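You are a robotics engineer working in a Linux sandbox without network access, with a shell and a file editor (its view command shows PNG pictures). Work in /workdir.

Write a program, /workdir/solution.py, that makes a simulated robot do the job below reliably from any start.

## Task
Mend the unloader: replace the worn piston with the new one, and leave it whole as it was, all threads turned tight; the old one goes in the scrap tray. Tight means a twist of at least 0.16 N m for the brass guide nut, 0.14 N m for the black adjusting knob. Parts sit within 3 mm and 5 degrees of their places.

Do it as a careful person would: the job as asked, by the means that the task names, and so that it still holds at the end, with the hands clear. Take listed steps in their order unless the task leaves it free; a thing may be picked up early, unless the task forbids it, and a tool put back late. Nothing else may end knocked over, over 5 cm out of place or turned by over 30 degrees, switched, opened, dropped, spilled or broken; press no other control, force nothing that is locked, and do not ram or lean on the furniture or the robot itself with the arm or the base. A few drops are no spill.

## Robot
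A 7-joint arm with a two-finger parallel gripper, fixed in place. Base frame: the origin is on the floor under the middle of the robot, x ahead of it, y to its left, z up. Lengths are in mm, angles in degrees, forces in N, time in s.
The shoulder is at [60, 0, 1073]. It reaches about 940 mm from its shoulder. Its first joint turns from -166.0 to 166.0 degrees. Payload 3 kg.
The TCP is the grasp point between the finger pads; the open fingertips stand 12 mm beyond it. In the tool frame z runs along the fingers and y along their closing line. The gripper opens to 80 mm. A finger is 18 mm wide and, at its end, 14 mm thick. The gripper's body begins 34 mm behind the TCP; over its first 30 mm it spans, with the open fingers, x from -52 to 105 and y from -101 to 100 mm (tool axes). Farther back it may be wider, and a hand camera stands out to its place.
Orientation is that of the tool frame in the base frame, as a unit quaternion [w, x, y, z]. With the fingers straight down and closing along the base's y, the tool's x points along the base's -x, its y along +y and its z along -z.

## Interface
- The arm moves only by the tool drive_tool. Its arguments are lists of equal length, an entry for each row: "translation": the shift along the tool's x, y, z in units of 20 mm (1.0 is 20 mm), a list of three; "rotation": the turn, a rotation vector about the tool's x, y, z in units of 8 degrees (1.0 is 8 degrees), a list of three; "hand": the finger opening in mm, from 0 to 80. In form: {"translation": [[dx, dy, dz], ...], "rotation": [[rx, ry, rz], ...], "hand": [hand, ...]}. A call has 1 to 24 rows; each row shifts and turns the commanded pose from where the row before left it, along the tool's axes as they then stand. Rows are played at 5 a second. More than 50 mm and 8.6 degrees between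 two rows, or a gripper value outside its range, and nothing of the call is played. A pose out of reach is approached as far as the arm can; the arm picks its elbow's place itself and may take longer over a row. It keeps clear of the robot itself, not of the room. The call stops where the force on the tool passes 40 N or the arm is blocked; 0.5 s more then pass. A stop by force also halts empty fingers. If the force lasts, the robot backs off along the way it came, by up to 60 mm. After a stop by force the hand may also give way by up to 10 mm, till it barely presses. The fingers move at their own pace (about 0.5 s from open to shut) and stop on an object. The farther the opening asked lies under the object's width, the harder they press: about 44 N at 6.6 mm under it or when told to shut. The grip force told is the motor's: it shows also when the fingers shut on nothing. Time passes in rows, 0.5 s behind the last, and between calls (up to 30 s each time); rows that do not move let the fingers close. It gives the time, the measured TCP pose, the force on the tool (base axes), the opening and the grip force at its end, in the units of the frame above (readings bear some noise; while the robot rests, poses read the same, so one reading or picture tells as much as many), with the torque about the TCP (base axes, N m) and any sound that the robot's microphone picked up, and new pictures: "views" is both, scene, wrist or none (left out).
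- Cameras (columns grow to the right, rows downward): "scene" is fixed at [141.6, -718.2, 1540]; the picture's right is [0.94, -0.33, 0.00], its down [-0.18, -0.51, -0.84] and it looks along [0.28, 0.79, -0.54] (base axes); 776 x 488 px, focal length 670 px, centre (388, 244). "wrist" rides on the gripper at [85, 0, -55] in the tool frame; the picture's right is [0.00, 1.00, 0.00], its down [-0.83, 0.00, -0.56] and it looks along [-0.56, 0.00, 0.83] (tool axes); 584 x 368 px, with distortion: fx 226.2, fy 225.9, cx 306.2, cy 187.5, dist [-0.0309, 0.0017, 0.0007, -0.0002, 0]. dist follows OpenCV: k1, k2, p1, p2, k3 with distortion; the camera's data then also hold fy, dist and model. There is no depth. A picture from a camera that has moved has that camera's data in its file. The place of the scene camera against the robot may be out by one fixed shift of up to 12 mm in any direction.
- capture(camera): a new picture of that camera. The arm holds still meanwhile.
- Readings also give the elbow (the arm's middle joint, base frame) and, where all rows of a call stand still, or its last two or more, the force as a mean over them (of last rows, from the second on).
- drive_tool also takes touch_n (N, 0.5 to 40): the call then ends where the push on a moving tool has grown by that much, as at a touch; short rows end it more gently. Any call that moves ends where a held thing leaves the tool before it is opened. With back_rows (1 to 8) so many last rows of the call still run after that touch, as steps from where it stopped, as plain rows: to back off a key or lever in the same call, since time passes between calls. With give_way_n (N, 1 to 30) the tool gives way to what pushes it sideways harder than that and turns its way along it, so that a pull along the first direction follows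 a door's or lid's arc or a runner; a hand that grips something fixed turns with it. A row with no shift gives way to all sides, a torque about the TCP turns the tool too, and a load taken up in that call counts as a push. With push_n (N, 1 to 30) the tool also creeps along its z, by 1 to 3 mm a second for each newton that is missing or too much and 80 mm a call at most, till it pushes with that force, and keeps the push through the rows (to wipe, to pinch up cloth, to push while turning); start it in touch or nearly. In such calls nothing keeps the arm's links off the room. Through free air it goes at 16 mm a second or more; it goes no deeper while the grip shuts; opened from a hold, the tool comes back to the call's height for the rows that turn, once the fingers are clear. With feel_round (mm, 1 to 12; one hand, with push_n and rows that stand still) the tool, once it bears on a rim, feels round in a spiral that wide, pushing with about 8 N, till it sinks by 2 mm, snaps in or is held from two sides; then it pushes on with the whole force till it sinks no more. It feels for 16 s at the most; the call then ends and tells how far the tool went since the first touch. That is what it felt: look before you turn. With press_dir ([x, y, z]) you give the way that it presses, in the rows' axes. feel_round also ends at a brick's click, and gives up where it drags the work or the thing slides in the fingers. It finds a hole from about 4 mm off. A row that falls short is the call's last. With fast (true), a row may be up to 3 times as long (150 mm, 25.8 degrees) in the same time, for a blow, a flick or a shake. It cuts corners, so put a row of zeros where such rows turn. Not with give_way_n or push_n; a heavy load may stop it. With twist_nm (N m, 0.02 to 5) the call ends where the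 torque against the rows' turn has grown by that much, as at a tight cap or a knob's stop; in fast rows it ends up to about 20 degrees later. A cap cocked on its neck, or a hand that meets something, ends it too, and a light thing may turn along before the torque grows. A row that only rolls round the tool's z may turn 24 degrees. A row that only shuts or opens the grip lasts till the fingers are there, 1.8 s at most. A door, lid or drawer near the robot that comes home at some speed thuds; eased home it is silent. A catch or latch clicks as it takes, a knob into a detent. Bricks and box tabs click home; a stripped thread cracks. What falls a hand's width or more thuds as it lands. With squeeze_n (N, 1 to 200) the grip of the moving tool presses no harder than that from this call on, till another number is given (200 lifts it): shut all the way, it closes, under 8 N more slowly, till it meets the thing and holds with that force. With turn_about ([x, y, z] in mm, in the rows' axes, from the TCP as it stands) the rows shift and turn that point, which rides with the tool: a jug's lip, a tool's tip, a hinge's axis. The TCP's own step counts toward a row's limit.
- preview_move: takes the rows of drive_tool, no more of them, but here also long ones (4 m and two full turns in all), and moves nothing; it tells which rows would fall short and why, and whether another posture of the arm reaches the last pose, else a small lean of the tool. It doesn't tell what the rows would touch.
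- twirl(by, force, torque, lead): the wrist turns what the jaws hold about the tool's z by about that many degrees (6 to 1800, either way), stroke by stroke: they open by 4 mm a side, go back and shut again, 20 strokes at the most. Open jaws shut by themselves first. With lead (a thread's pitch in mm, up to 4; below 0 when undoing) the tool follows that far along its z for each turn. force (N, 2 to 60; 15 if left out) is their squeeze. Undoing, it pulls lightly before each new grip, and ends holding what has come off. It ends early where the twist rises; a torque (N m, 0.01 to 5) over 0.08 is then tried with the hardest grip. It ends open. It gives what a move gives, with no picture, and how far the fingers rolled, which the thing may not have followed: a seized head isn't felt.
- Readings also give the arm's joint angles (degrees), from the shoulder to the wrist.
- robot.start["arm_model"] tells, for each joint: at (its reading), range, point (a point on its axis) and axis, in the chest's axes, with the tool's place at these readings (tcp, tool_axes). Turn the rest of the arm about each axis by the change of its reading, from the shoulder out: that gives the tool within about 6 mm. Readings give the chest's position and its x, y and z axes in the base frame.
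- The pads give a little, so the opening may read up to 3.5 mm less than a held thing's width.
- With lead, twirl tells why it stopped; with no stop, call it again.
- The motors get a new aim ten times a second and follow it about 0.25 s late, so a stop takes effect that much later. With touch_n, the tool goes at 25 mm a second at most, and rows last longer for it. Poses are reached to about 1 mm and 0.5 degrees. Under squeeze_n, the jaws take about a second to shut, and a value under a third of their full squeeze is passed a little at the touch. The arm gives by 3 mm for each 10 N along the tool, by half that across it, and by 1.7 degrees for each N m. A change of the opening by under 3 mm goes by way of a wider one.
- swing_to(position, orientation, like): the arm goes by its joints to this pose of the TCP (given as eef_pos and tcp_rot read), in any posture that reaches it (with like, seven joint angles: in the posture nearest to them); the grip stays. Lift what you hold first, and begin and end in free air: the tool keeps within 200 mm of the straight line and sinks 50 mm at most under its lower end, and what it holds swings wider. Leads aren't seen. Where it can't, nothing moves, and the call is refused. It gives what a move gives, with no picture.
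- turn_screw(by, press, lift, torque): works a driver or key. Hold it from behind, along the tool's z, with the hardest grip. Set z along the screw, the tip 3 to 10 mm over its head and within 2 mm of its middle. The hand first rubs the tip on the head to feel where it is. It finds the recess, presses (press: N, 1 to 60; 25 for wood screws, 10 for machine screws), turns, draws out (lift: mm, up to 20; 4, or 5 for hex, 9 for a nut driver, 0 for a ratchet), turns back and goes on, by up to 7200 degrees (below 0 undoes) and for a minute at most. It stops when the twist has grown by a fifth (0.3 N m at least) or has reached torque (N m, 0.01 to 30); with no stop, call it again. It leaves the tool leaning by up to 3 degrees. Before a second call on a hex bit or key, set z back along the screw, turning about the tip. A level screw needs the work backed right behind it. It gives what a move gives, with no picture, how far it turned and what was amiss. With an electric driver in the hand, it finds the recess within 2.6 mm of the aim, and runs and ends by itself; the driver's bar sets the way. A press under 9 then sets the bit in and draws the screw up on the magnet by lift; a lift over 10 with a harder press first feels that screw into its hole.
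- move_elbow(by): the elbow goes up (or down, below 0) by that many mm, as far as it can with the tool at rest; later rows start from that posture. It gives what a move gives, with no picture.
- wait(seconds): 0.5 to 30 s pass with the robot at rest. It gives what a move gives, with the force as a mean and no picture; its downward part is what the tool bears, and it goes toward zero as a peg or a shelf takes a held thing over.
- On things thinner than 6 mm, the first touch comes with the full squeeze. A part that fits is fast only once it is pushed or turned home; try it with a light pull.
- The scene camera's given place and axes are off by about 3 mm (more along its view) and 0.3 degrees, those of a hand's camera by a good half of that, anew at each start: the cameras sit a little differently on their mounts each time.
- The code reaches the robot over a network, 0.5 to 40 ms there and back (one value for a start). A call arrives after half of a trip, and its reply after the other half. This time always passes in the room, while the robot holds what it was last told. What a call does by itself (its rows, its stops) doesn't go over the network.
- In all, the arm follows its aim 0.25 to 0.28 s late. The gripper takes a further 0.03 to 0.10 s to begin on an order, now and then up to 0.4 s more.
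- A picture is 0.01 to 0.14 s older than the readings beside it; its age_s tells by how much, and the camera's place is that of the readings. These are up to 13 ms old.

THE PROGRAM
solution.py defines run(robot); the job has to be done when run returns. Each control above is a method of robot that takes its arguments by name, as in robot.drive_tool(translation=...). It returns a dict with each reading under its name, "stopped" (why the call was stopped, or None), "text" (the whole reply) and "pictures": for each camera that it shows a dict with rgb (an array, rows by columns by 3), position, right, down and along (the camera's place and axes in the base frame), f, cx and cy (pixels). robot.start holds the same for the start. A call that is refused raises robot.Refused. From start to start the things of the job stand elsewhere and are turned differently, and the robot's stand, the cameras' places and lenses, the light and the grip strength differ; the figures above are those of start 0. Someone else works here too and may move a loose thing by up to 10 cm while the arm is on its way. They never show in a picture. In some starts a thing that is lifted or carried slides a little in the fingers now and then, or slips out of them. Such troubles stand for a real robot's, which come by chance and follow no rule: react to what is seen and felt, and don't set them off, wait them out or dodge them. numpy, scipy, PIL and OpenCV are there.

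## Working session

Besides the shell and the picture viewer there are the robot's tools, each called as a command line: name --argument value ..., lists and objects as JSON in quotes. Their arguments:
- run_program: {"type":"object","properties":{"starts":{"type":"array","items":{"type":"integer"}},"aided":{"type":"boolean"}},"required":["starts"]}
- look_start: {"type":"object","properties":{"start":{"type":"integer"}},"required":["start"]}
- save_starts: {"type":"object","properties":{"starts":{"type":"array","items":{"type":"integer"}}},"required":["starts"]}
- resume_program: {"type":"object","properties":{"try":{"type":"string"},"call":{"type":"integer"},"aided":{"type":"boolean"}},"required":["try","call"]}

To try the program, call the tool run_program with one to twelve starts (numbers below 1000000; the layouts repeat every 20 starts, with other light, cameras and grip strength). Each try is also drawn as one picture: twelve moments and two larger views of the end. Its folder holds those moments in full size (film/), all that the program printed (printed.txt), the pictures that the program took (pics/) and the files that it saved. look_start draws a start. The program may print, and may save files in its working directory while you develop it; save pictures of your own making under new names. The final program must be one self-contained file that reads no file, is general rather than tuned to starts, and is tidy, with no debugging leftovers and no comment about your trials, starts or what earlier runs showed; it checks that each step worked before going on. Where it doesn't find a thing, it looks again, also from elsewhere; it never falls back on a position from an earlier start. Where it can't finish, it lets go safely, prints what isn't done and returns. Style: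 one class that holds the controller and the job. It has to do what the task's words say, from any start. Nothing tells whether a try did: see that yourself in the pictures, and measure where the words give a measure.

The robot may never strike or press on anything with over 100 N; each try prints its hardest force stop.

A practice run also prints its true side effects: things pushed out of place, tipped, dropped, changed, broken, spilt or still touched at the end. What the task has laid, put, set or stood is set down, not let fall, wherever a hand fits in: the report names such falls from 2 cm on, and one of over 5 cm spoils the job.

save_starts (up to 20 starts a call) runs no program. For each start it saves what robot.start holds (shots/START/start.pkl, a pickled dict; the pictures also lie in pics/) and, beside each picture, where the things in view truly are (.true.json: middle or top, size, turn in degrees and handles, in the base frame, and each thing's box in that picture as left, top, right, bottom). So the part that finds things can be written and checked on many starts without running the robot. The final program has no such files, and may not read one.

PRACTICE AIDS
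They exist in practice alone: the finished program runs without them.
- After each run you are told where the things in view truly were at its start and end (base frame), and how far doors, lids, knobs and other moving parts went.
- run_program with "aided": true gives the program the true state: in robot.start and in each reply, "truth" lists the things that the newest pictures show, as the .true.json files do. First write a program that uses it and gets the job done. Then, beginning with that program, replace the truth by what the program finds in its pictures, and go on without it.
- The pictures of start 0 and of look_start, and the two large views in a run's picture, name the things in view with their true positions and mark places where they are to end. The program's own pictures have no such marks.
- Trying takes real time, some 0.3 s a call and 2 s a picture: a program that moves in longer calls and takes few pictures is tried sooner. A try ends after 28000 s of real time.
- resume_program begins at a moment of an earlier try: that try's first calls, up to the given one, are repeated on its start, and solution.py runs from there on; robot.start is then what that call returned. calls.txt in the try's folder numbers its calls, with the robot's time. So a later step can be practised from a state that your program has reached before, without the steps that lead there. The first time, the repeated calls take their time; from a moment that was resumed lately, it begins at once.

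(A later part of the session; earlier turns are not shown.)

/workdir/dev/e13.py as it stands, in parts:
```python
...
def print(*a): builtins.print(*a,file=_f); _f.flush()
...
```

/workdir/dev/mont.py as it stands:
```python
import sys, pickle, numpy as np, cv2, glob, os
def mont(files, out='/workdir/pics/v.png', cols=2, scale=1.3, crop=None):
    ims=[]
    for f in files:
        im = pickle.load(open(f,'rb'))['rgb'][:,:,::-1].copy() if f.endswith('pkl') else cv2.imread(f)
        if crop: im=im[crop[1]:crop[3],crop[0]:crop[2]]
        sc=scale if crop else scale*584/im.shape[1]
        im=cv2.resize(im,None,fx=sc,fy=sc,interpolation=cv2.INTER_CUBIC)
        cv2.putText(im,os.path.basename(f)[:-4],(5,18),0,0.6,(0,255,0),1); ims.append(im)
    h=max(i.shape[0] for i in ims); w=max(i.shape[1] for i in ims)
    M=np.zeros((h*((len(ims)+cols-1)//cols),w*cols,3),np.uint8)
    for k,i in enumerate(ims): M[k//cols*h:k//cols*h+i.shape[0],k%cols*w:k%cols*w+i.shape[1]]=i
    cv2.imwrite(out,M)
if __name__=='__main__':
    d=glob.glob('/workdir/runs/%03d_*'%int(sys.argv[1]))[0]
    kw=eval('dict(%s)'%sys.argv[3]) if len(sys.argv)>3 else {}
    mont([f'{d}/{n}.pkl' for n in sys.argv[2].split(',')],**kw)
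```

```bash
cd /workdir && tail -12 runs/016_start7/log.txt | cut -c1-220; echo; tail -6 runs/016_start16/log.txt | cut -c1-220; echo; grep -B6 -A3 SLIDE runs/016_start9/log.txt | cut -c1-220; grep -A3 near1 runs/016_start11/log.txt | cut -c1-200; python3 -c "
import sys; sys.path.insert(0,'dev')
from mont import mont
mont(['runs/016_start7/lost_w.pkl','runs/016_start7/lost_s2.pkl','runs/016_start11/collar_near1.pkl','runs/015_start0/lost_w2.pkl'])"
```

```text
[rel] t=187 p=[689.0,248.7,880.5] y=0.2 l=-0.1,-0.0 F=[0.9,0.1,-0.6] T=[0.01,-0.01,0.0] w=11.7 g=44   old[689,249,853] y-90 t0 [807,899]
  snap tray  old[593,443,852] y-90 t0 [806,898]
  snap old_low  old[595,448,784] y-90 t0 [738,831]
[set] t=193 p=[596.3,447.7,799.3] y=0.0 l=0.2,0.2 F=[-0.6,0.0,-0.4] T=[0.0,0.04,0.03] w=11.7 g=44 stopped in row 12: TOUCH  old[597,448,772] y-90 t0 [726,818]
[free] t=194 p=[596.3,447.7,799.3] y=0.0 l=0.2,0.2 F=[-0.1,-0.27,0.29] T=[-0.01,0.0,-0.01] w=39.2 g=0  
[hold new] t=204 p=[710.4,59.8,800.3] y=0.0 l=0.1,0.2 F=[-0.22,0.02,0.0] T=[0.01,0.01,-0.03] w=11.5 g=44  
  snap new_lift  new[710,60,802] y-90 t0 [756,848]
!!SLIDE new (array([ 0.5 , -0.51, 27.6 ]), 0) -> [-73.98 -37.05 149.55] 95
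[slide] t=207 p=[691.8,250.2,881.4] y=-0.1 l=0.1,-0.0 F=[1.2,0.2,0.5] T=[0.0,0.06,-0.01] w=0.0 g=34 heard: thud  new[766,213,732] y-15 t95 [712,752]
[LOST] t=210 p=[691.0,250.3,882.0] y=0.0 l=0.0,-0.1 F=[-0.27,-0.07,-0.02] T=[0.01,0.02,-0.04] w=0.0 g=35  
[go0] t=211 p=[689.3,251.1,930.8] y=0.0 l=-0.1,-0.1 F=[0.6,0.4,-0.3] T=[0.03,-0.01,0.0] w=79.9 g=0  
[go0] t=212 p=[596.9,167.0,958.7] y=0.0 l=0.2,0.2 F=[-0.1,-0.4,0.2] T=[0.03,-0.01,0.02] w=79.9 g=0  

[hold new] t=219 p=[560.3,109.8,799.8] y=0.2 l=0.1,0.2 F=[0.07,-0.03,-0.04] T=[0.0,0.02,0.02] w=11.8 g=32  
  snap new_lift  new[559,110,800] y-90 t0 [754,846]
  snap new_over  new[542,297,856] y-90 t0 [810,902]
[over1] t=224 p=[540.0,300.0,870.1] y=0.0 l=0.1,0.0 F=[-0.8,0.2,-1.7] T=[-0.02,0.02,-0.02] w=11.8 g=31   new[540,300,842] y-90 t0 [796,888]
[rel] t=226 p=[539.7,301.0,867.6] y=-0.5 l=-0.1,-0.1 F=[0.7,-0.7,0.2] T=[-0.07,-0.06,0.0] w=11.8 g=31 stopped in row 5: TOUCH  new[539,301,840] y-91 t0 [794,886]
NOT IN

[rel] t=317 p=[639.3,249.6,863.8] y=0.0 l=-0.5,-0.1 F=[-0.4,0.3,-0.6] T=[-0.02,0.0,0.02] w=22.1 g=23   spring[640,250,861] y-90 t1 [847,875]
[rel] t=320 p=[638.9,250.2,828.2] y=0.0 l=-0.5,-0.1 F=[0.4,-0.4,-0.3] T=[0.0,0.0,0.02] w=22.1 g=22 stopped in row 13: TOUCH  spring[639,250,825] y-90 t1 [811,839]
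[free] t=321 p=[638.9,250.2,828.1] y=0.0 l=-0.5,-0.1 F=[-0.22,0.01,-0.03] T=[0.01,-0.02,0.01] w=45.1 g=0   spring[639,250,825] y-90 t0 [811,839]
[hold collar] t=331 p=[519.8,90.1,735.8] y=-0.0 l=0.1,-0.3 F=[0.14,0.09,-0.04] T=[-0.04,-0.01,0.0] w=24.3 g=22   collar[520,90,728] y-90 t0 [722,733]
  snap collar_lift  collar[520,90,757] y-90 t0 [751,763]
  snap collar_over  collar[641,252,876] y-90 t0 [870,881]
!!SLIDE collar (array([-0.95,  0.22,  8.19]), 0) -> [-0.27  0.4   8.4 ] 2
[slide] t=336 p=[640.7,249.6,871.4] y=-0.1 l=0.2,-0.0 F=[0.3,0.8,0.8] T=[0.0,0.01,-0.01] w=23.6 g=19   collar[641,250,863] y-70 t2 [857,869]
[over3] t=338 p=[639.7,250.0,870.8] y=-0.1 l=0.2,-0.0 F=[-0.4,-0.1,0.2] T=[0.02,-0.04,-0.04] w=23.6 g=22   collar[640,250,862] y-70 t2 [856,868]
[rel] t=340 p=[639.8,250.2,858.9] y=-0.1 l=0.1,-0.0 F=[-0.5,0.2,-0.8] T=[-0.02,0.04,-0.03] w=23.6 g=22   collar[640,250,850] y-71 t2 [844,856]
  snap collar_near1  collar[505,81,727] y-97 t0 [722,733]
[hold collar] t=345 p=[504.7,81.0,735.8] y=0.0 l=0.0,-0.3 F=[-0.03,0.15,-0.14] T=[-0.01,-0.01,-0.03] w=23.9 g=23   collar[505,81,728] y-98 t0 [722,733]
  snap collar_lift  collar[505,82,759] y-98 t0 [753,765]
  snap collar_over  collar[592,300,873] y-98 t0 [867,878]
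```

View /workdir/pics/v.png

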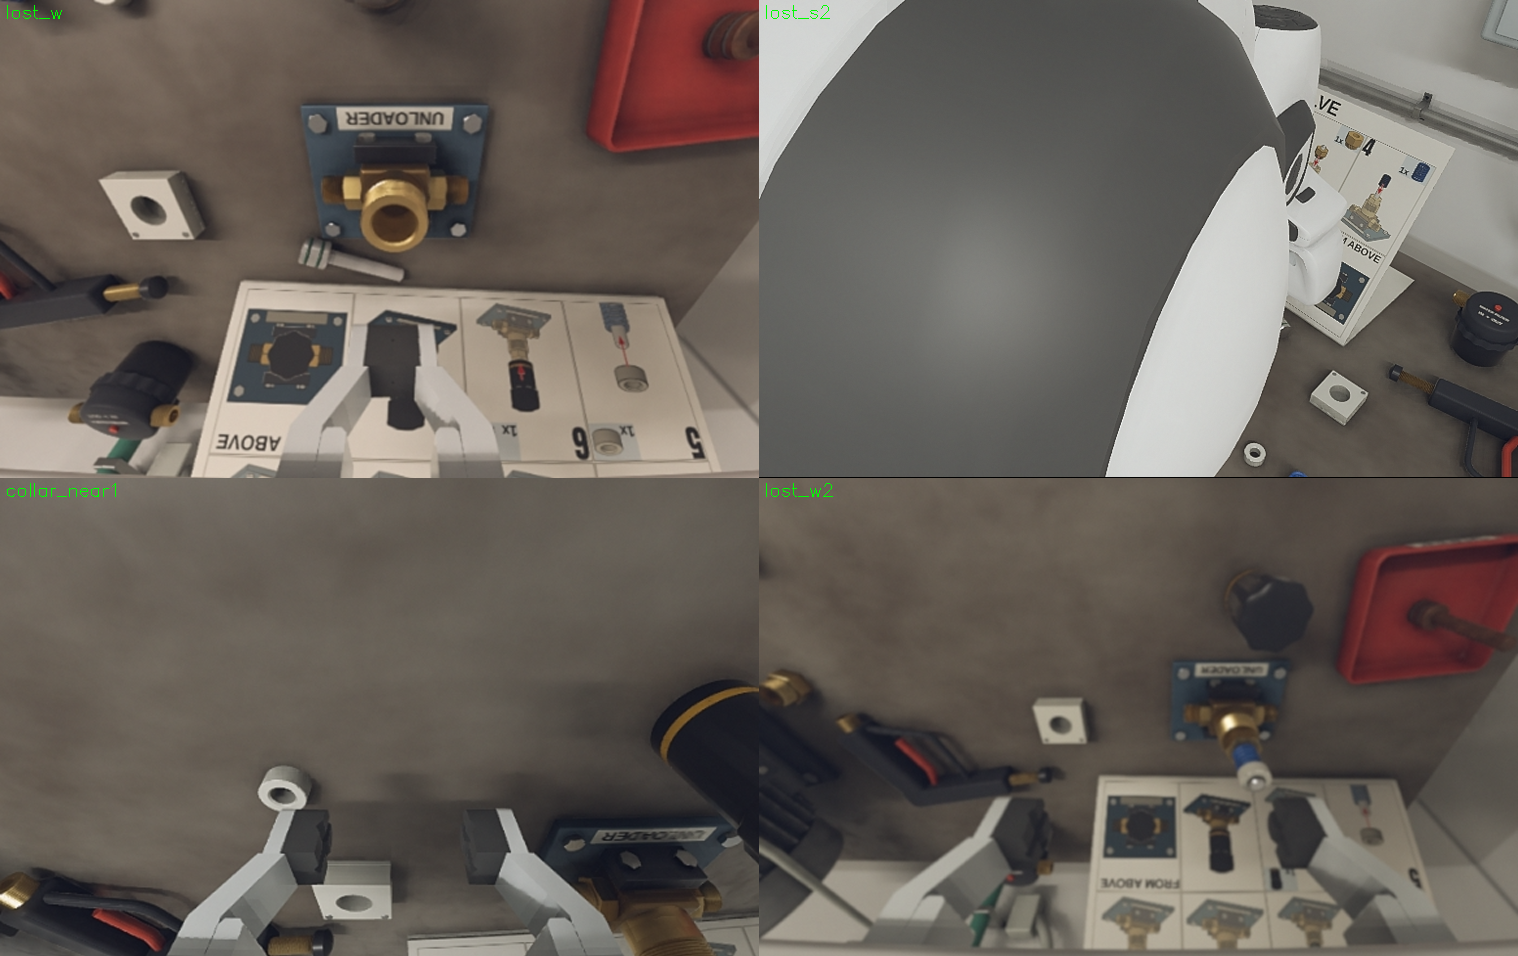

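```bash
cd /workdir
python3 -c "
import sys; sys.path.insert(0,'dev')
from mont import mont
import glob,pickle,cv2,numpy as np
for d in sorted(glob.glob('runs/01[56]_*')):
    im=pickle.load(open(d+'/stack4.pkl','rb'))['rgb']; g=im.mean(2)
    print(d[5:], 'sharp %.1f'%np.percentile(np.abs(cv2.Laplacian(g,cv2.CV_64F)),99), 'noise %.2f'%np.std((g-cv2.GaussianBlur(g,(0,0),1.5))[10:60,100:200]), im[10:60,100:200].mean((0,1)).round())
d='runs/016_start2/'
mont([d+n+'.pkl' for n in 'knob_low knob_parked collar_at spring_at nut_at nut_parked new_at new_over old_low'.split()],cols=3,scale=2.2,crop=(195,125,425,368))"
```

```text
015_start0 sharp 22.7 noise 0.66 [100.  90.  80.]
015_start1 sharp 61.3 noise 0.64 [80. 73. 68.]
015_start6 sharp 43.7 noise 0.63 [99. 89. 81.]
015_start8 sharp 51.7 noise 0.72 [101.  95.  89.]
016_start10 sharp 34.0 noise 0.68 [113. 102.  87.]
016_start11 sharp 78.3 noise 0.66 [93. 86. 79.]
016_start12 sharp 86.3 noise 0.72 [100.  90.  83.]
016_start13 sharp 57.7 noise 0.65 [89. 78. 69.]
016_start14 sharp 29.3 noise 0.63 [104.  90.  78.]
016_start16 sharp 27.7 noise 0.63 [89. 83. 76.]
016_start2 sharp 37.7 noise 0.64 [90. 83. 80.]
016_start3 sharp 30.7 noise 0.65 [95. 89. 85.]
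016_start4 sharp 23.0 noise 0.63 [104.  93.  84.]
016_start5 sharp 83.0 noise 0.66 [106.  94.  83.]
016_start7 sharp 46.7 noise 0.66 [109.  95.  84.]
016_start9 sharp 40.0 noise 0.68 [108.  91.  77.]
```

View /workdir/pics/v.png

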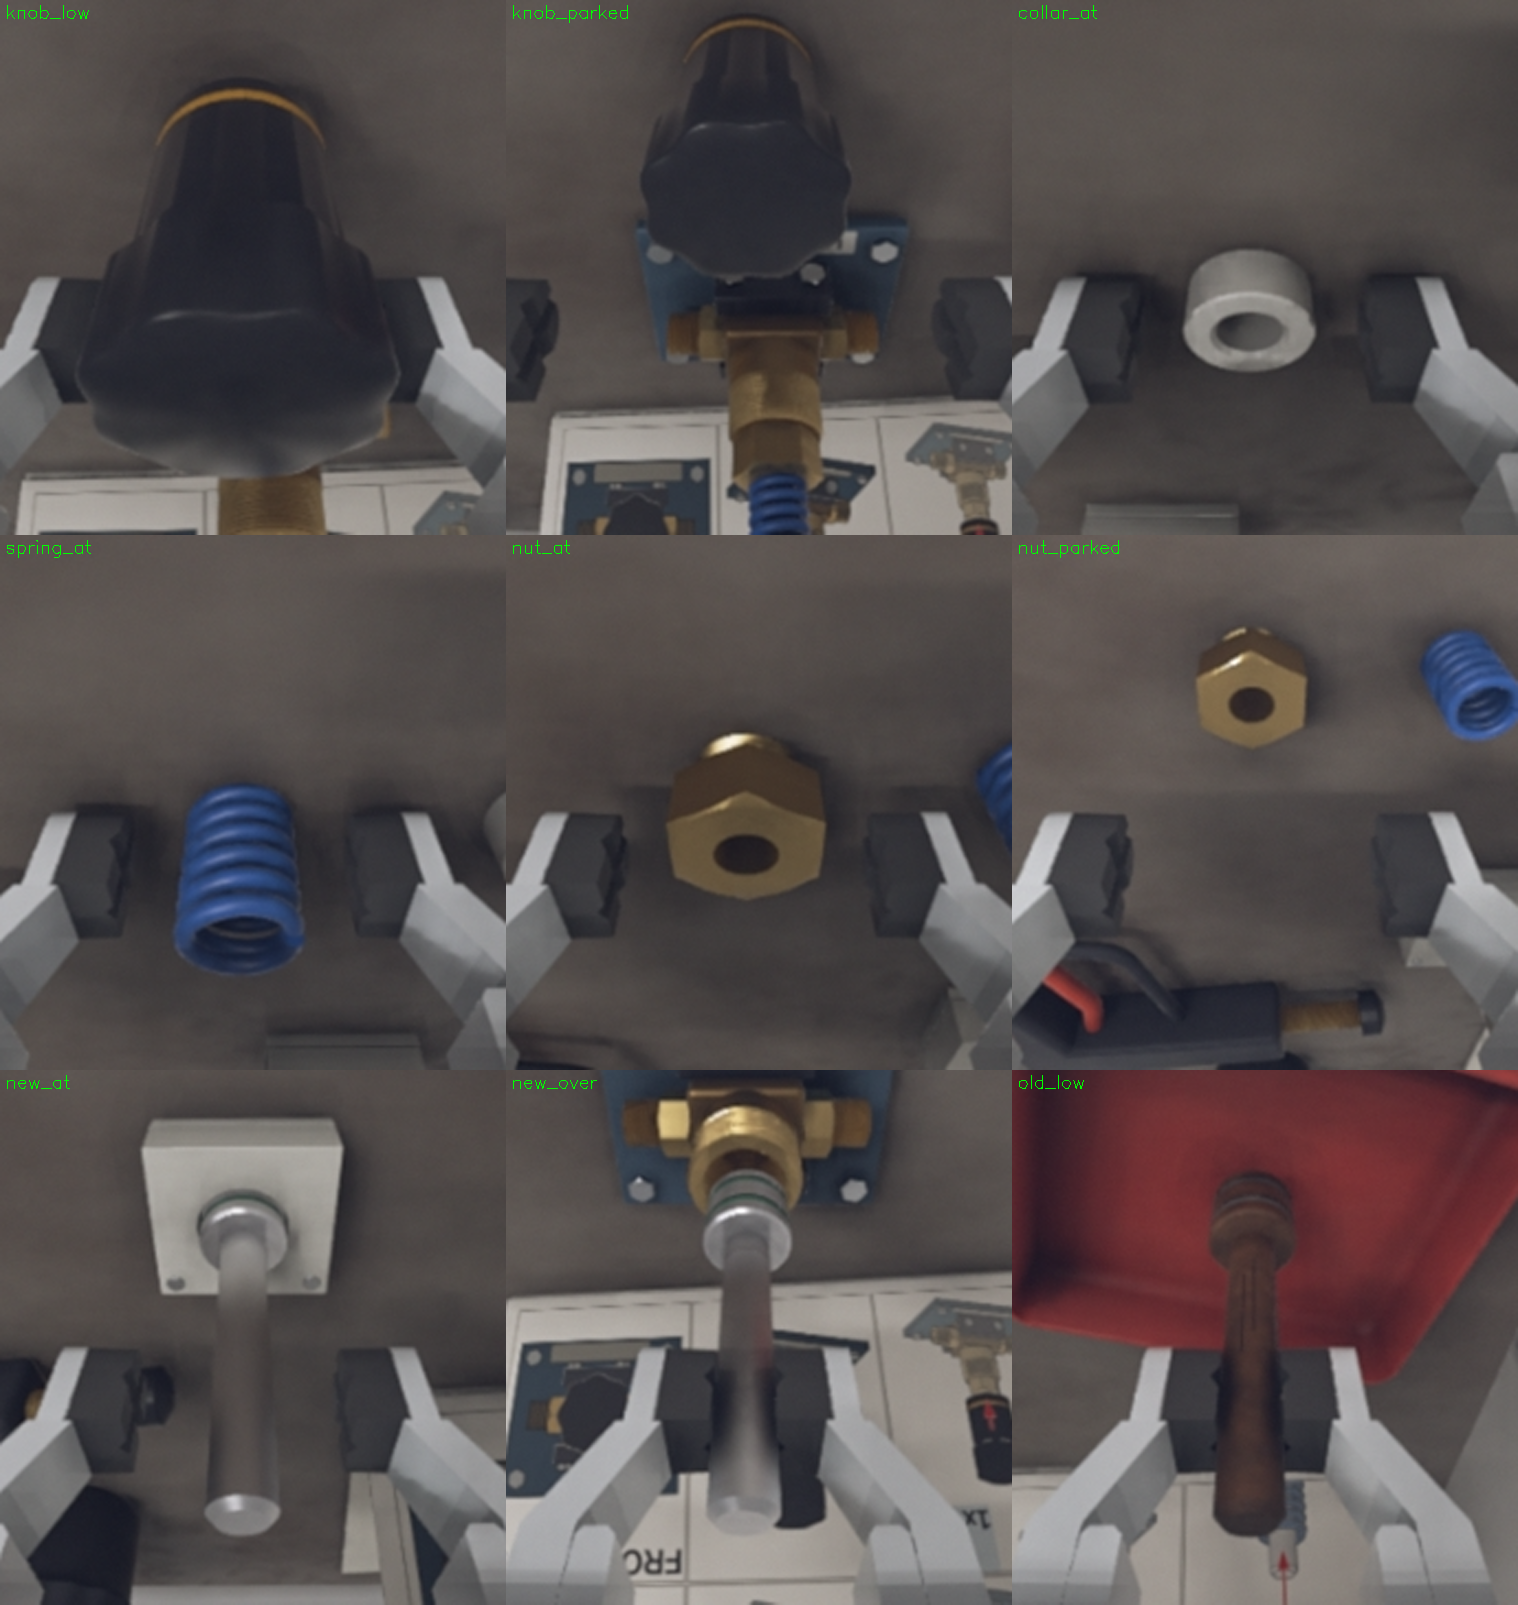

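```bash
cd /workdir; ls; ls dev; cat dev/lib.py
```

```text
dev
pics
runs
shots
solution.py
start0
e1.py
e10.py
e11.py
e12.py
e13.py
e2.py
e3.py
e4.py
e5.py
e6.py
e7.py
e8.py
e9.py
lib.py
mont.py
import numpy as np, cv2, pickle
from scipy.spatial.transform import Rotation as Rot
np.set_printoptions(suppress=True, precision=2, linewidth=160)

def down(yaw=0.0, tilt=0.0):
    return (Rot.from_euler('z', yaw, degrees=True) * Rot.from_euler('y', 180 + tilt, degrees=True)).as_matrix()
NAMES={'new piston':'new','worn piston':'old','black adjusting knob':'knob','blue spring':'spring','white thrust collar':'collar','brass guide nut':'nut','scrap':'scrap'}
class X:
    def __init__(s, robot):
        s.r = robot; s.last = robot.start; s.T = {}; s.seen={}
        s.note(robot.start); s.hand = 0 if s.last['finger_force']>3 else min(80,s.last['gripper_width'])
    def truth(s,o):
        for th in o.get('truth') or []:
            if th['name'] in NAMES: s.T[NAMES[th['name']]] = th
    def note(s, o, tag=None):
        s.last = o; s.truth(o)
        if tag is not None: s.show(tag)
        return o
    def news(s):
        out=''
        for n,th in s.T.items():
            l=f"{n}{th.get('centre',th.get('top'))} y{th.get('yaw')} t{th.get('tilt')} {th.get('foot_top_z')}".replace('.0','').replace(', ',',')
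            if s.seen.get(n)!=l: out+=' '+l
            s.seen[n]=l
        return out
    def show(s, tag):
        o = s.last
        extra = [l for l in o['text'].split('\n') if l.split(':')[0] not in ('time_s','eef_pos','tcp_rot','force','mean force','torque','gripper_width','finger_force','joint angles','elbow','chest position','chest axes','pictures','truth','stops so far',"joints allow a turn about the tool's z of")]
        e=' | '.join(extra).replace("the force on the tool changed by as much as was asked","TOUCH").replace("; the commanded pose now lies on the row's line, as far along as the tool got",'')
        l=np.degrees(s.R[:2,2])
        print(f"[{tag}] t={o['time_s']:.0f} p={o['eef_pos']} y={s.yaw:.1f} l={l[0]:.1f},{l[1]:.1f} F={o.get('mean force',o['force'])} T={o['torque']} w={o['gripper_width']} g={o['finger_force']:.0f}".replace(', ',','), e, s.news())
    @property
    def p(s): return np.array(s.last['eef_pos'], float)
    @property
    def F(s): return np.array(s.last.get('mean force',s.last['force']), float)
    @property
    def R(s):
        w, x, y, z = s.last['tcp_rot']; return Rot.from_quat([x, y, z, w]).as_matrix()
    @property
    def yaw(s):
        R = s.R; a=np.degrees(np.arctan2(-R[0,1], R[1,1])); return (a+100)%360-100
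    @property
    def tilt(s):
        M=Rot.from_euler('z',-s.yaw,degrees=True).as_matrix()@s.R; return np.degrees(np.arctan2(-M[0,2],-M[2,2]))
    def play(s, P, Rs, tag, rest=0, **kw):
        tr=[(Rs[i].T@(P[i+1]-P[i])/20).tolist() for i in range(len(P)-1)]+[[0,0,0]]*rest
        ro=[(Rot.from_matrix(Rs[i].T@Rs[i+1]).as_rotvec(degrees=True)/8).tolist() for i in range(len(P)-1)]+[[0,0,0]]*rest
        for i in range(0, len(tr), 24):
            o = s.r.drive_tool(translation=tr[i:i+24], rotation=ro[i:i+24], hand=[s.hand] * len(tr[i:i+24]), **kw)
            s.note(o)
            if o['stopped']: break
        if tag: s.show(tag)
        return o
    def move(s, p=None, yaw=None, tilt=0, hand=None, step=40.0, tag='move', rot=7.5, **kw):
        p0, R0, y0, t0 = s.p, s.R, s.yaw, s.tilt
        p = p0 if p is None else np.array(p, float); yaw = y0 if yaw is None else yaw
        if hand is not None: s.hand = hand
        n = int(max(1, np.ceil(np.linalg.norm(p - p0) / step), np.ceil(np.hypot(yaw-y0,tilt-t0) / rot)))
        u=np.arange(n+1)/n
        return s.play([p0+(p-p0)*a for a in u], [R0]+[down(y0+(yaw-y0)*a,t0+(tilt-t0)*a) for a in u[1:]], tag, **kw)
    def rel(s, d=(0,0,0), roll=0, n=None, step=10, tag='rel', rest=0, **kw):
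        d=np.array(d,float); n=n or int(max(1,np.ceil(np.linalg.norm(d)/step),np.ceil(abs(roll)/8)))
        R=down(s.yaw, round(s.tilt/5)*5)
        tr=[];ro=[]
        for i in range(n):
            Ri=R@Rot.from_euler('z',-roll*i/n,degrees=True).as_matrix()
            tr.append(np.round(Ri.T@d/n/20,6).tolist()); ro.append([0,0,-roll/n/8])
        tr+=[[0,0,0]]*rest; ro+=[[0,0,0]]*rest
        for i in range(0, len(tr), 24):
            o = s.r.drive_tool(translation=tr[i:i+24], rotation=ro[i:i+24], hand=[s.hand] * len(tr[i:i+24]), **kw)
            s.note(o)
            if o['stopped']: break
        if tag: s.show(tag)
        return o
    def grip(s, hand, n=3, tag='grip', **kw):
        s.hand = hand
        return s.note(s.r.drive_tool(translation=[[0,0,0]]*n, rotation=[[0,0,0]]*n, hand=[hand]*n, **kw), tag)
    def snap(s, name, cam='wrist'):
        o = s.r.capture(camera=cam); s.truth(o)
        d = dict(o['pictures'][cam]); d['truth'] = o.get('truth'); d['p'] = s.p; d['R'] = s.R; d['w']=s.last['gripper_width']
        pickle.dump(d, open(name + '.pkl', 'wb'))
        n=s.news()
        if n: print('  snap', name, n)
        return o
    def go(s, p, yaw=None, tilt=0, tol=0.4, tag='go', **kw):
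        p=np.array(p,float); yaw = s.yaw if yaw is None else yaw
        o=s.move(p, yaw, tilt, tag=None, **kw)
        for i in range(6):
            if o['stopped'] or np.linalg.norm((s.p-p)*[1,1,.5])<tol: break
            if i==0: o=s.move(s.p+(p-s.p)*.8, yaw, tilt, tag=None)
            else: o=s.rel((p-s.p)*.5, tag=None)
        if tag: s.show(tag+str(i))
        return o
```

```bash
cd /workdir; cat dev/e13.py; cat dev/mont.py; ls runs; ls runs/016_start2 | head -100
```

```text
_f=open('log.txt','w')
import builtins
def print(*a): builtins.print(*a,file=_f); _f.flush()
class Lost(Exception): pass
class J(X):
    held=None; ref=None; calls=0
    def note(s,o,tag=None):
        s.last=o; s.truth(o); s.calls+=1
        if s.held and s.held in s.T:
            th=s.T[s.held]; d=s.R.T@(np.array(th['centre'])-s.p)
            if s.ref is None: s.ref=(d,th['tilt'])
            elif np.abs(d-s.ref[0]).max()>1.6 or abs(th['tilt']-s.ref[1])>1:
                print('!!SLIDE',s.held,s.ref,'->',d,th['tilt']); s.ref=(d,th['tilt']); s.show('slide')
        if tag is not None or 'sound' in o['text'] or (o['stopped'] and 'as was asked' not in o['stopped']): s.show(tag)
        if s.held and (o['gripper_width']<5 or 'left the tool' in o['text']):
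            s.held=None
            s.note(s.r.wait(seconds=2),'LOST'); s.snap('lost_w'); s.snap('lost_s','scene')
            s.go([s.p[0],s.p[1],930],tol=5,hand=80); s.go([s.k[0]-90,s.k[1]-80,960],0,tol=5); s.snap('lost_w2'); s.snap('lost_s2','scene')
            raise Lost
        return o
    def hold(s,n,f):
        s.grip(0,n=2,squeeze_n=f,tag='hold '+n); s.held=n; s.ref=None
    def free(s,w):
        s.held=None; s.grip(w,n=1,tag='free')
    def undo(s,n,z,y0,op,rise):
        k=s.k
        for i in range(6):
            if i: s.grip(op,n=1,tag=None); s.rel(roll=-180,n=8,tag=None)
            s.go([k[0],k[1],z+rise*i],y0,tag=None,tol=.7); s.grip(0,n=1,squeeze_n=35,tag=None); a=s.p
            if i<5: s.rel([0,0,.75],roll=180,n=9,tag=None); print('axis',(a+s.p)[:2]/2-k, s.last['gripper_width'],s.p[2])
        s.rel([0,0,1.5],roll=160,n=8,tag=None)
        s.rel([0,0,1],roll=25,n=10,twist_nm=.25)
        z=s.p[2]; s.rel([0,0,6],n=4,touch_n=10)
        if s.p[2]<z+2: s.rel([0,0,6],n=4,touch_n=10)
        s.held=n; s.ref=None
    def park(s,n,d,zt,op):
        p=s.k+d; s.snap(n+'_up')
        s.go([p[0],p[1],s.p[2]],0,tol=9,tag=None); s.go([p[0],p[1],zt+12],0,tol=9,tag=None); s.snap(n+'_low')
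        s.rel([0,0,-20],step=1.5,touch_n=4,tag='set'); s.free(op); s.rel([0,0,50],step=30,tag=None); s.snap(n+'_parked'); s.rel([0,0,890-s.p[2]],step=40,tag=None)
    def fetch(s,n,zt,op,f,sym=None):
        c=s.T[n]['centre']
        s.go([c[0],c[1],900],0,tol=9,tag=None,hand=op); s.snap(n+'_far')
        for i in range(3):
            c=s.T[n]['centre']; y=0 if sym is None else (s.T[n]['yaw']-sym[0]+sym[1]/2)%sym[1]-sym[1]/2
            s.go([c[0],c[1],s.p[2]],y,tol=9,tag=None);s.go([c[0],c[1],zt+50],y,tol=9,tag=None); s.snap(n+'_near%d'%i)
            if np.linalg.norm(np.subtract(c,s.T[n]['centre']))<2: break
        s.go([c[0],c[1],zt],y,tag=None,tol=.6); s.snap(n+'_at'); s.hold(n,f)
        s.rel([0,0,30],step=10,tag=None); s.snap(n+'_lift')
    def fit(s,n,zs,ze,yaw):
        k=s.k
        s.rel([0,0,zs+15-s.p[2]],step=30,tag=None); s.go([k[0],k[1],zs+15],yaw,tol=9,tag=None); s.snap(n+'_over'); s.go([k[0],k[1],zs+4],yaw,tag='over',tol=.5); s.snap(n+'_over2')
        o=s.rel([0,0,-12],step=1.5,touch_n=4)
        if not o['stopped']: s.rel([0,0,ze-3-s.p[2]],step=3,touch_n=4)
        s.snap(n+'_in')
        if abs(s.p[2]-ze)>8: print('NOT IN'); raise Lost
    def screw(s,z,y0,op,sink):
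        k=s.k; s.held=None
        s.rel(roll=-180,n=12,push_n=5,twist_nm=.2)
        for i in range(5):
            s.grip(op,n=1,tag=None); s.rel(roll=180,n=8,tag=None)
            s.go([k[0],k[1],z-sink*i],y0,tag=None,tol=.7); s.grip(0,n=1,squeeze_n=35,tag=None)
            if i<4: s.rel([0,0,-.6],roll=-180,n=9,tag=None)
        s.rel([0,0,-.5],roll=-150,n=8)
        s.rel(roll=-22,n=6,twist_nm=.4)
        s.rel(roll=-16,n=24,twist_nm=.45); s.grip(0,n=2,tag='tight')
        s.free(op); s.rel([0,0,890-s.p[2]],step=20,tag=None)
    def job(s):
        k=s.k=np.array(s.T['knob']['centre'][:2])
        s.go([k[0]-90,k[1]-40,1000],0,tol=9,tag=None); s.snap('survey')
        for y in (157.5,67.5,-22.5):
            s.go([k[0],k[1],900],y,tol=9,tag=None); s.snap('cal%d'%y)
        s.go([k[0],k[1],850],tol=9,tag=None,step=20)
        s.undo('knob',850,-22.5,66,.75); s.rel([0,0,75],step=5,touch_n=10); s.park('knob',[-125,-10],788.5,80)
        s.go([k[0],k[1],885],0,tol=9,tag=None,hand=45); s.snap('stack4'); s.go([k[0],k[1],853],0,tol=.6,tag=None); s.hold('collar',25); s.rel([0,0,28],step=5,touch_n=8); s.park('collar',[-120,-160],736,45)
        s.go([k[0],k[1],885],0,tol=9,tag=None); s.snap('stack3'); s.go([k[0],k[1],828],0,tol=.6,tag=None); s.hold('spring',25); s.rel([0,0,55],step=5,touch_n=8); s.park('spring',[-120,-225],739,45)
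        s.go([k[0],k[1],885],0,tol=9,tag=None); s.snap('stack2'); s.go([k[0],k[1],828],-30,tol=9,tag=None); s.rel([0,0,-12],step=1.5,touch_n=4,tag='palm'); zp=s.p[2]
        s.undo('nut',zp+1,-30,44,0); s.rel([0,0,68],step=5,touch_n=10); s.park('nut',[-120,-290],750,50)
        s.go([k[0],k[1],885],0,tol=9,tag=None); s.snap('stack1')
        s.go([k[0],k[1],836],0,tol=.6,tag=None); s.hold('old',40); s.rel([0,0,45],step=5,touch_n=8); s.snap('old_up')
        t=s.T['scrap']['top']; s.go([t[0],t[1],s.p[2]],0,tol=9,tag=None); s.snap('tray')
        t=s.T['scrap']['top']; s.park('old',np.array(t[:2])-k,800,40)
        s.go([k[0],k[1],885],0,tol=9,tag=None); s.snap('stack0')
        s.fetch('new',800,40,40); s.fit('new',867,836,0); s.free(40); s.rel([0,0,50],step=20,tag=None); s.snap('back1')
        s.fetch('nut',751,50,40,(120,60)); s.fit('nut',883,822,150); s.screw(zp+1.3,150,44,0); s.snap('back2')
        s.fetch('spring',739,45,25); s.fit('spring',871,828,0); s.free(45); s.rel([0,0,58],step=20,tag=None); s.snap('back3')
        s.fetch('collar',736,45,25); s.fit('collar',867,852,0); s.free(45); s.rel([0,0,35],step=20,tag=None); s.snap('back4')
        s.fetch('knob',788.5,80,35,(22.5,45)); s.fit('knob',921,855,157.5); s.screw(854,157.5,66,.75); s.snap('back5')
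def run(robot):
    try: J(robot).job(); builtins.print('done')
    except Lost: builtins.print('lost')
import sys, pickle, numpy as np, cv2, glob, os
def mont(files, out='/workdir/pics/v.png', cols=2, scale=1.3, crop=None):
    ims=[]
    for f in files:
        im = pickle.load(open(f,'rb'))['rgb'][:,:,::-1].copy() if f.endswith('pkl') else cv2.imread(f)
        if crop: im=im[crop[1]:crop[3],crop[0]:crop[2]]
        sc=scale if crop else scale*584/im.shape[1]
        im=cv2.resize(im,None,fx=sc,fy=sc,interpolation=cv2.INTER_CUBIC)
        cv2.putText(im,os.path.basename(f)[:-4],(5,18),0,0.6,(0,255,0),1); ims.append(im)
    h=max(i.shape[0] for i in ims); w=max(i.shape[1] for i in ims)
    M=np.zeros((h*((len(ims)+cols-1)//cols),w*cols,3),np.uint8)
    for k,i in enumerate(ims): M[k//cols*h:k//cols*h+i.shape[0],k%cols*w:k%cols*w+i.shape[1]]=i
    cv2.imwrite(out,M)
if __name__=='__main__':
    d=glob.glob('/workdir/runs/%03d_*'%int(sys.argv[1]))[0]
    kw=eval('dict(%s)'%sys.argv[3]) if len(sys.argv)>3 else {}
    mont([f'{d}/{n}.pkl' for n in sys.argv[2].split(',')],**kw)
003_start15
004_start15
005_start15
006_start15
007_start15
008_start15
009_start15
010_start15
011_start15
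012_start15
013_start15
014_start15
015_start0
015_start1
015_start6
015_start8
016_start10
016_start11
016_start12
016_start13
016_start14
016_start16
016_start2
016_start3
016_start4
016_start5
016_start7
016_start9
back1.pkl
back2.pkl
back3.pkl
back4.pkl
back5.pkl
cal-22.pkl
cal157.pkl
cal67.pkl
calls.txt
collar_at.pkl
collar_far.pkl
collar_in.pkl
collar_lift.pkl
collar_low.pkl
collar_near0.pkl
collar_over.pkl
collar_over2.pkl
collar_parked.pkl
collar_up.pkl
film
film.png
knob_at.pkl
knob_far.pkl
knob_in.pkl
knob_lift.pkl
knob_low.pkl
knob_near0.pkl
knob_over.pkl
knob_over2.pkl
knob_parked.pkl
knob_up.pkl
log.txt
new_at.pkl
new_far.pkl
new_in.pkl
new_lift.pkl
new_near0.pkl
new_over.pkl
new_over2.pkl
nut_at.pkl
nut_far.pkl
nut_in.pkl
nut_lift.pkl
nut_low.pkl
nut_near0.pkl
nut_over.pkl
nut_over2.pkl
nut_parked.pkl
nut_up.pkl
old_low.pkl
old_parked.pkl
old_up.pkl
pics
printed.txt
solution.py
spring_at.pkl
spring_far.pkl
spring_in.pkl
spring_lift.pkl
spring_low.pkl
spring_near0.pkl
spring_over.pkl
spring_over2.pkl
spring_parked.pkl
spring_up.pkl
stack0.pkl
stack1.pkl
stack2.pkl
stack3.pkl
stack4.pkl
survey.pkl
tray.pkl
```

View /workdir/start0/pics/000_scene.png

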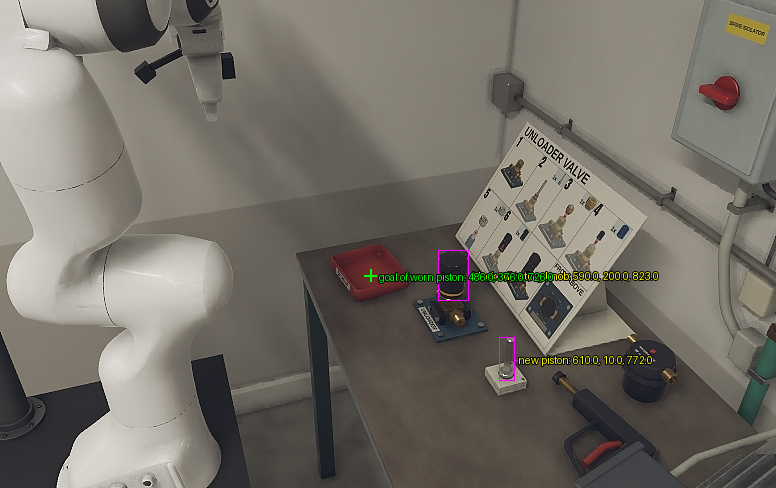

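View /workdir/start0/pics/000_wrist.png

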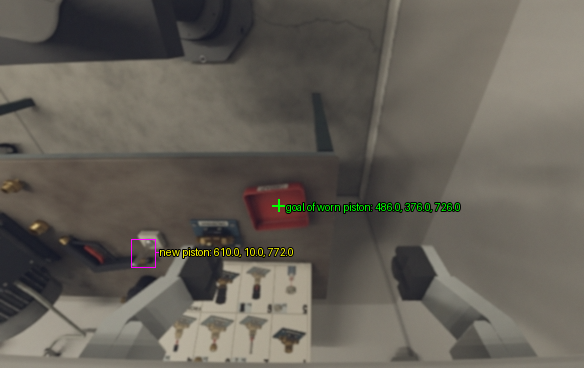

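```bash
cd /workdir; python3 -c "
import sys; sys.path.insert(0,'dev')
from mont import mont
d='runs/016_start2/'
mont([d+n+'.pkl' for n in 'survey,cal157,cal67,cal-22,stack4,stack2,stack0,tray,new_far,new_near0,new_at,new_over2'.split(',')],cols=3,scale=1.0)
"
```

```text
(no output)
```

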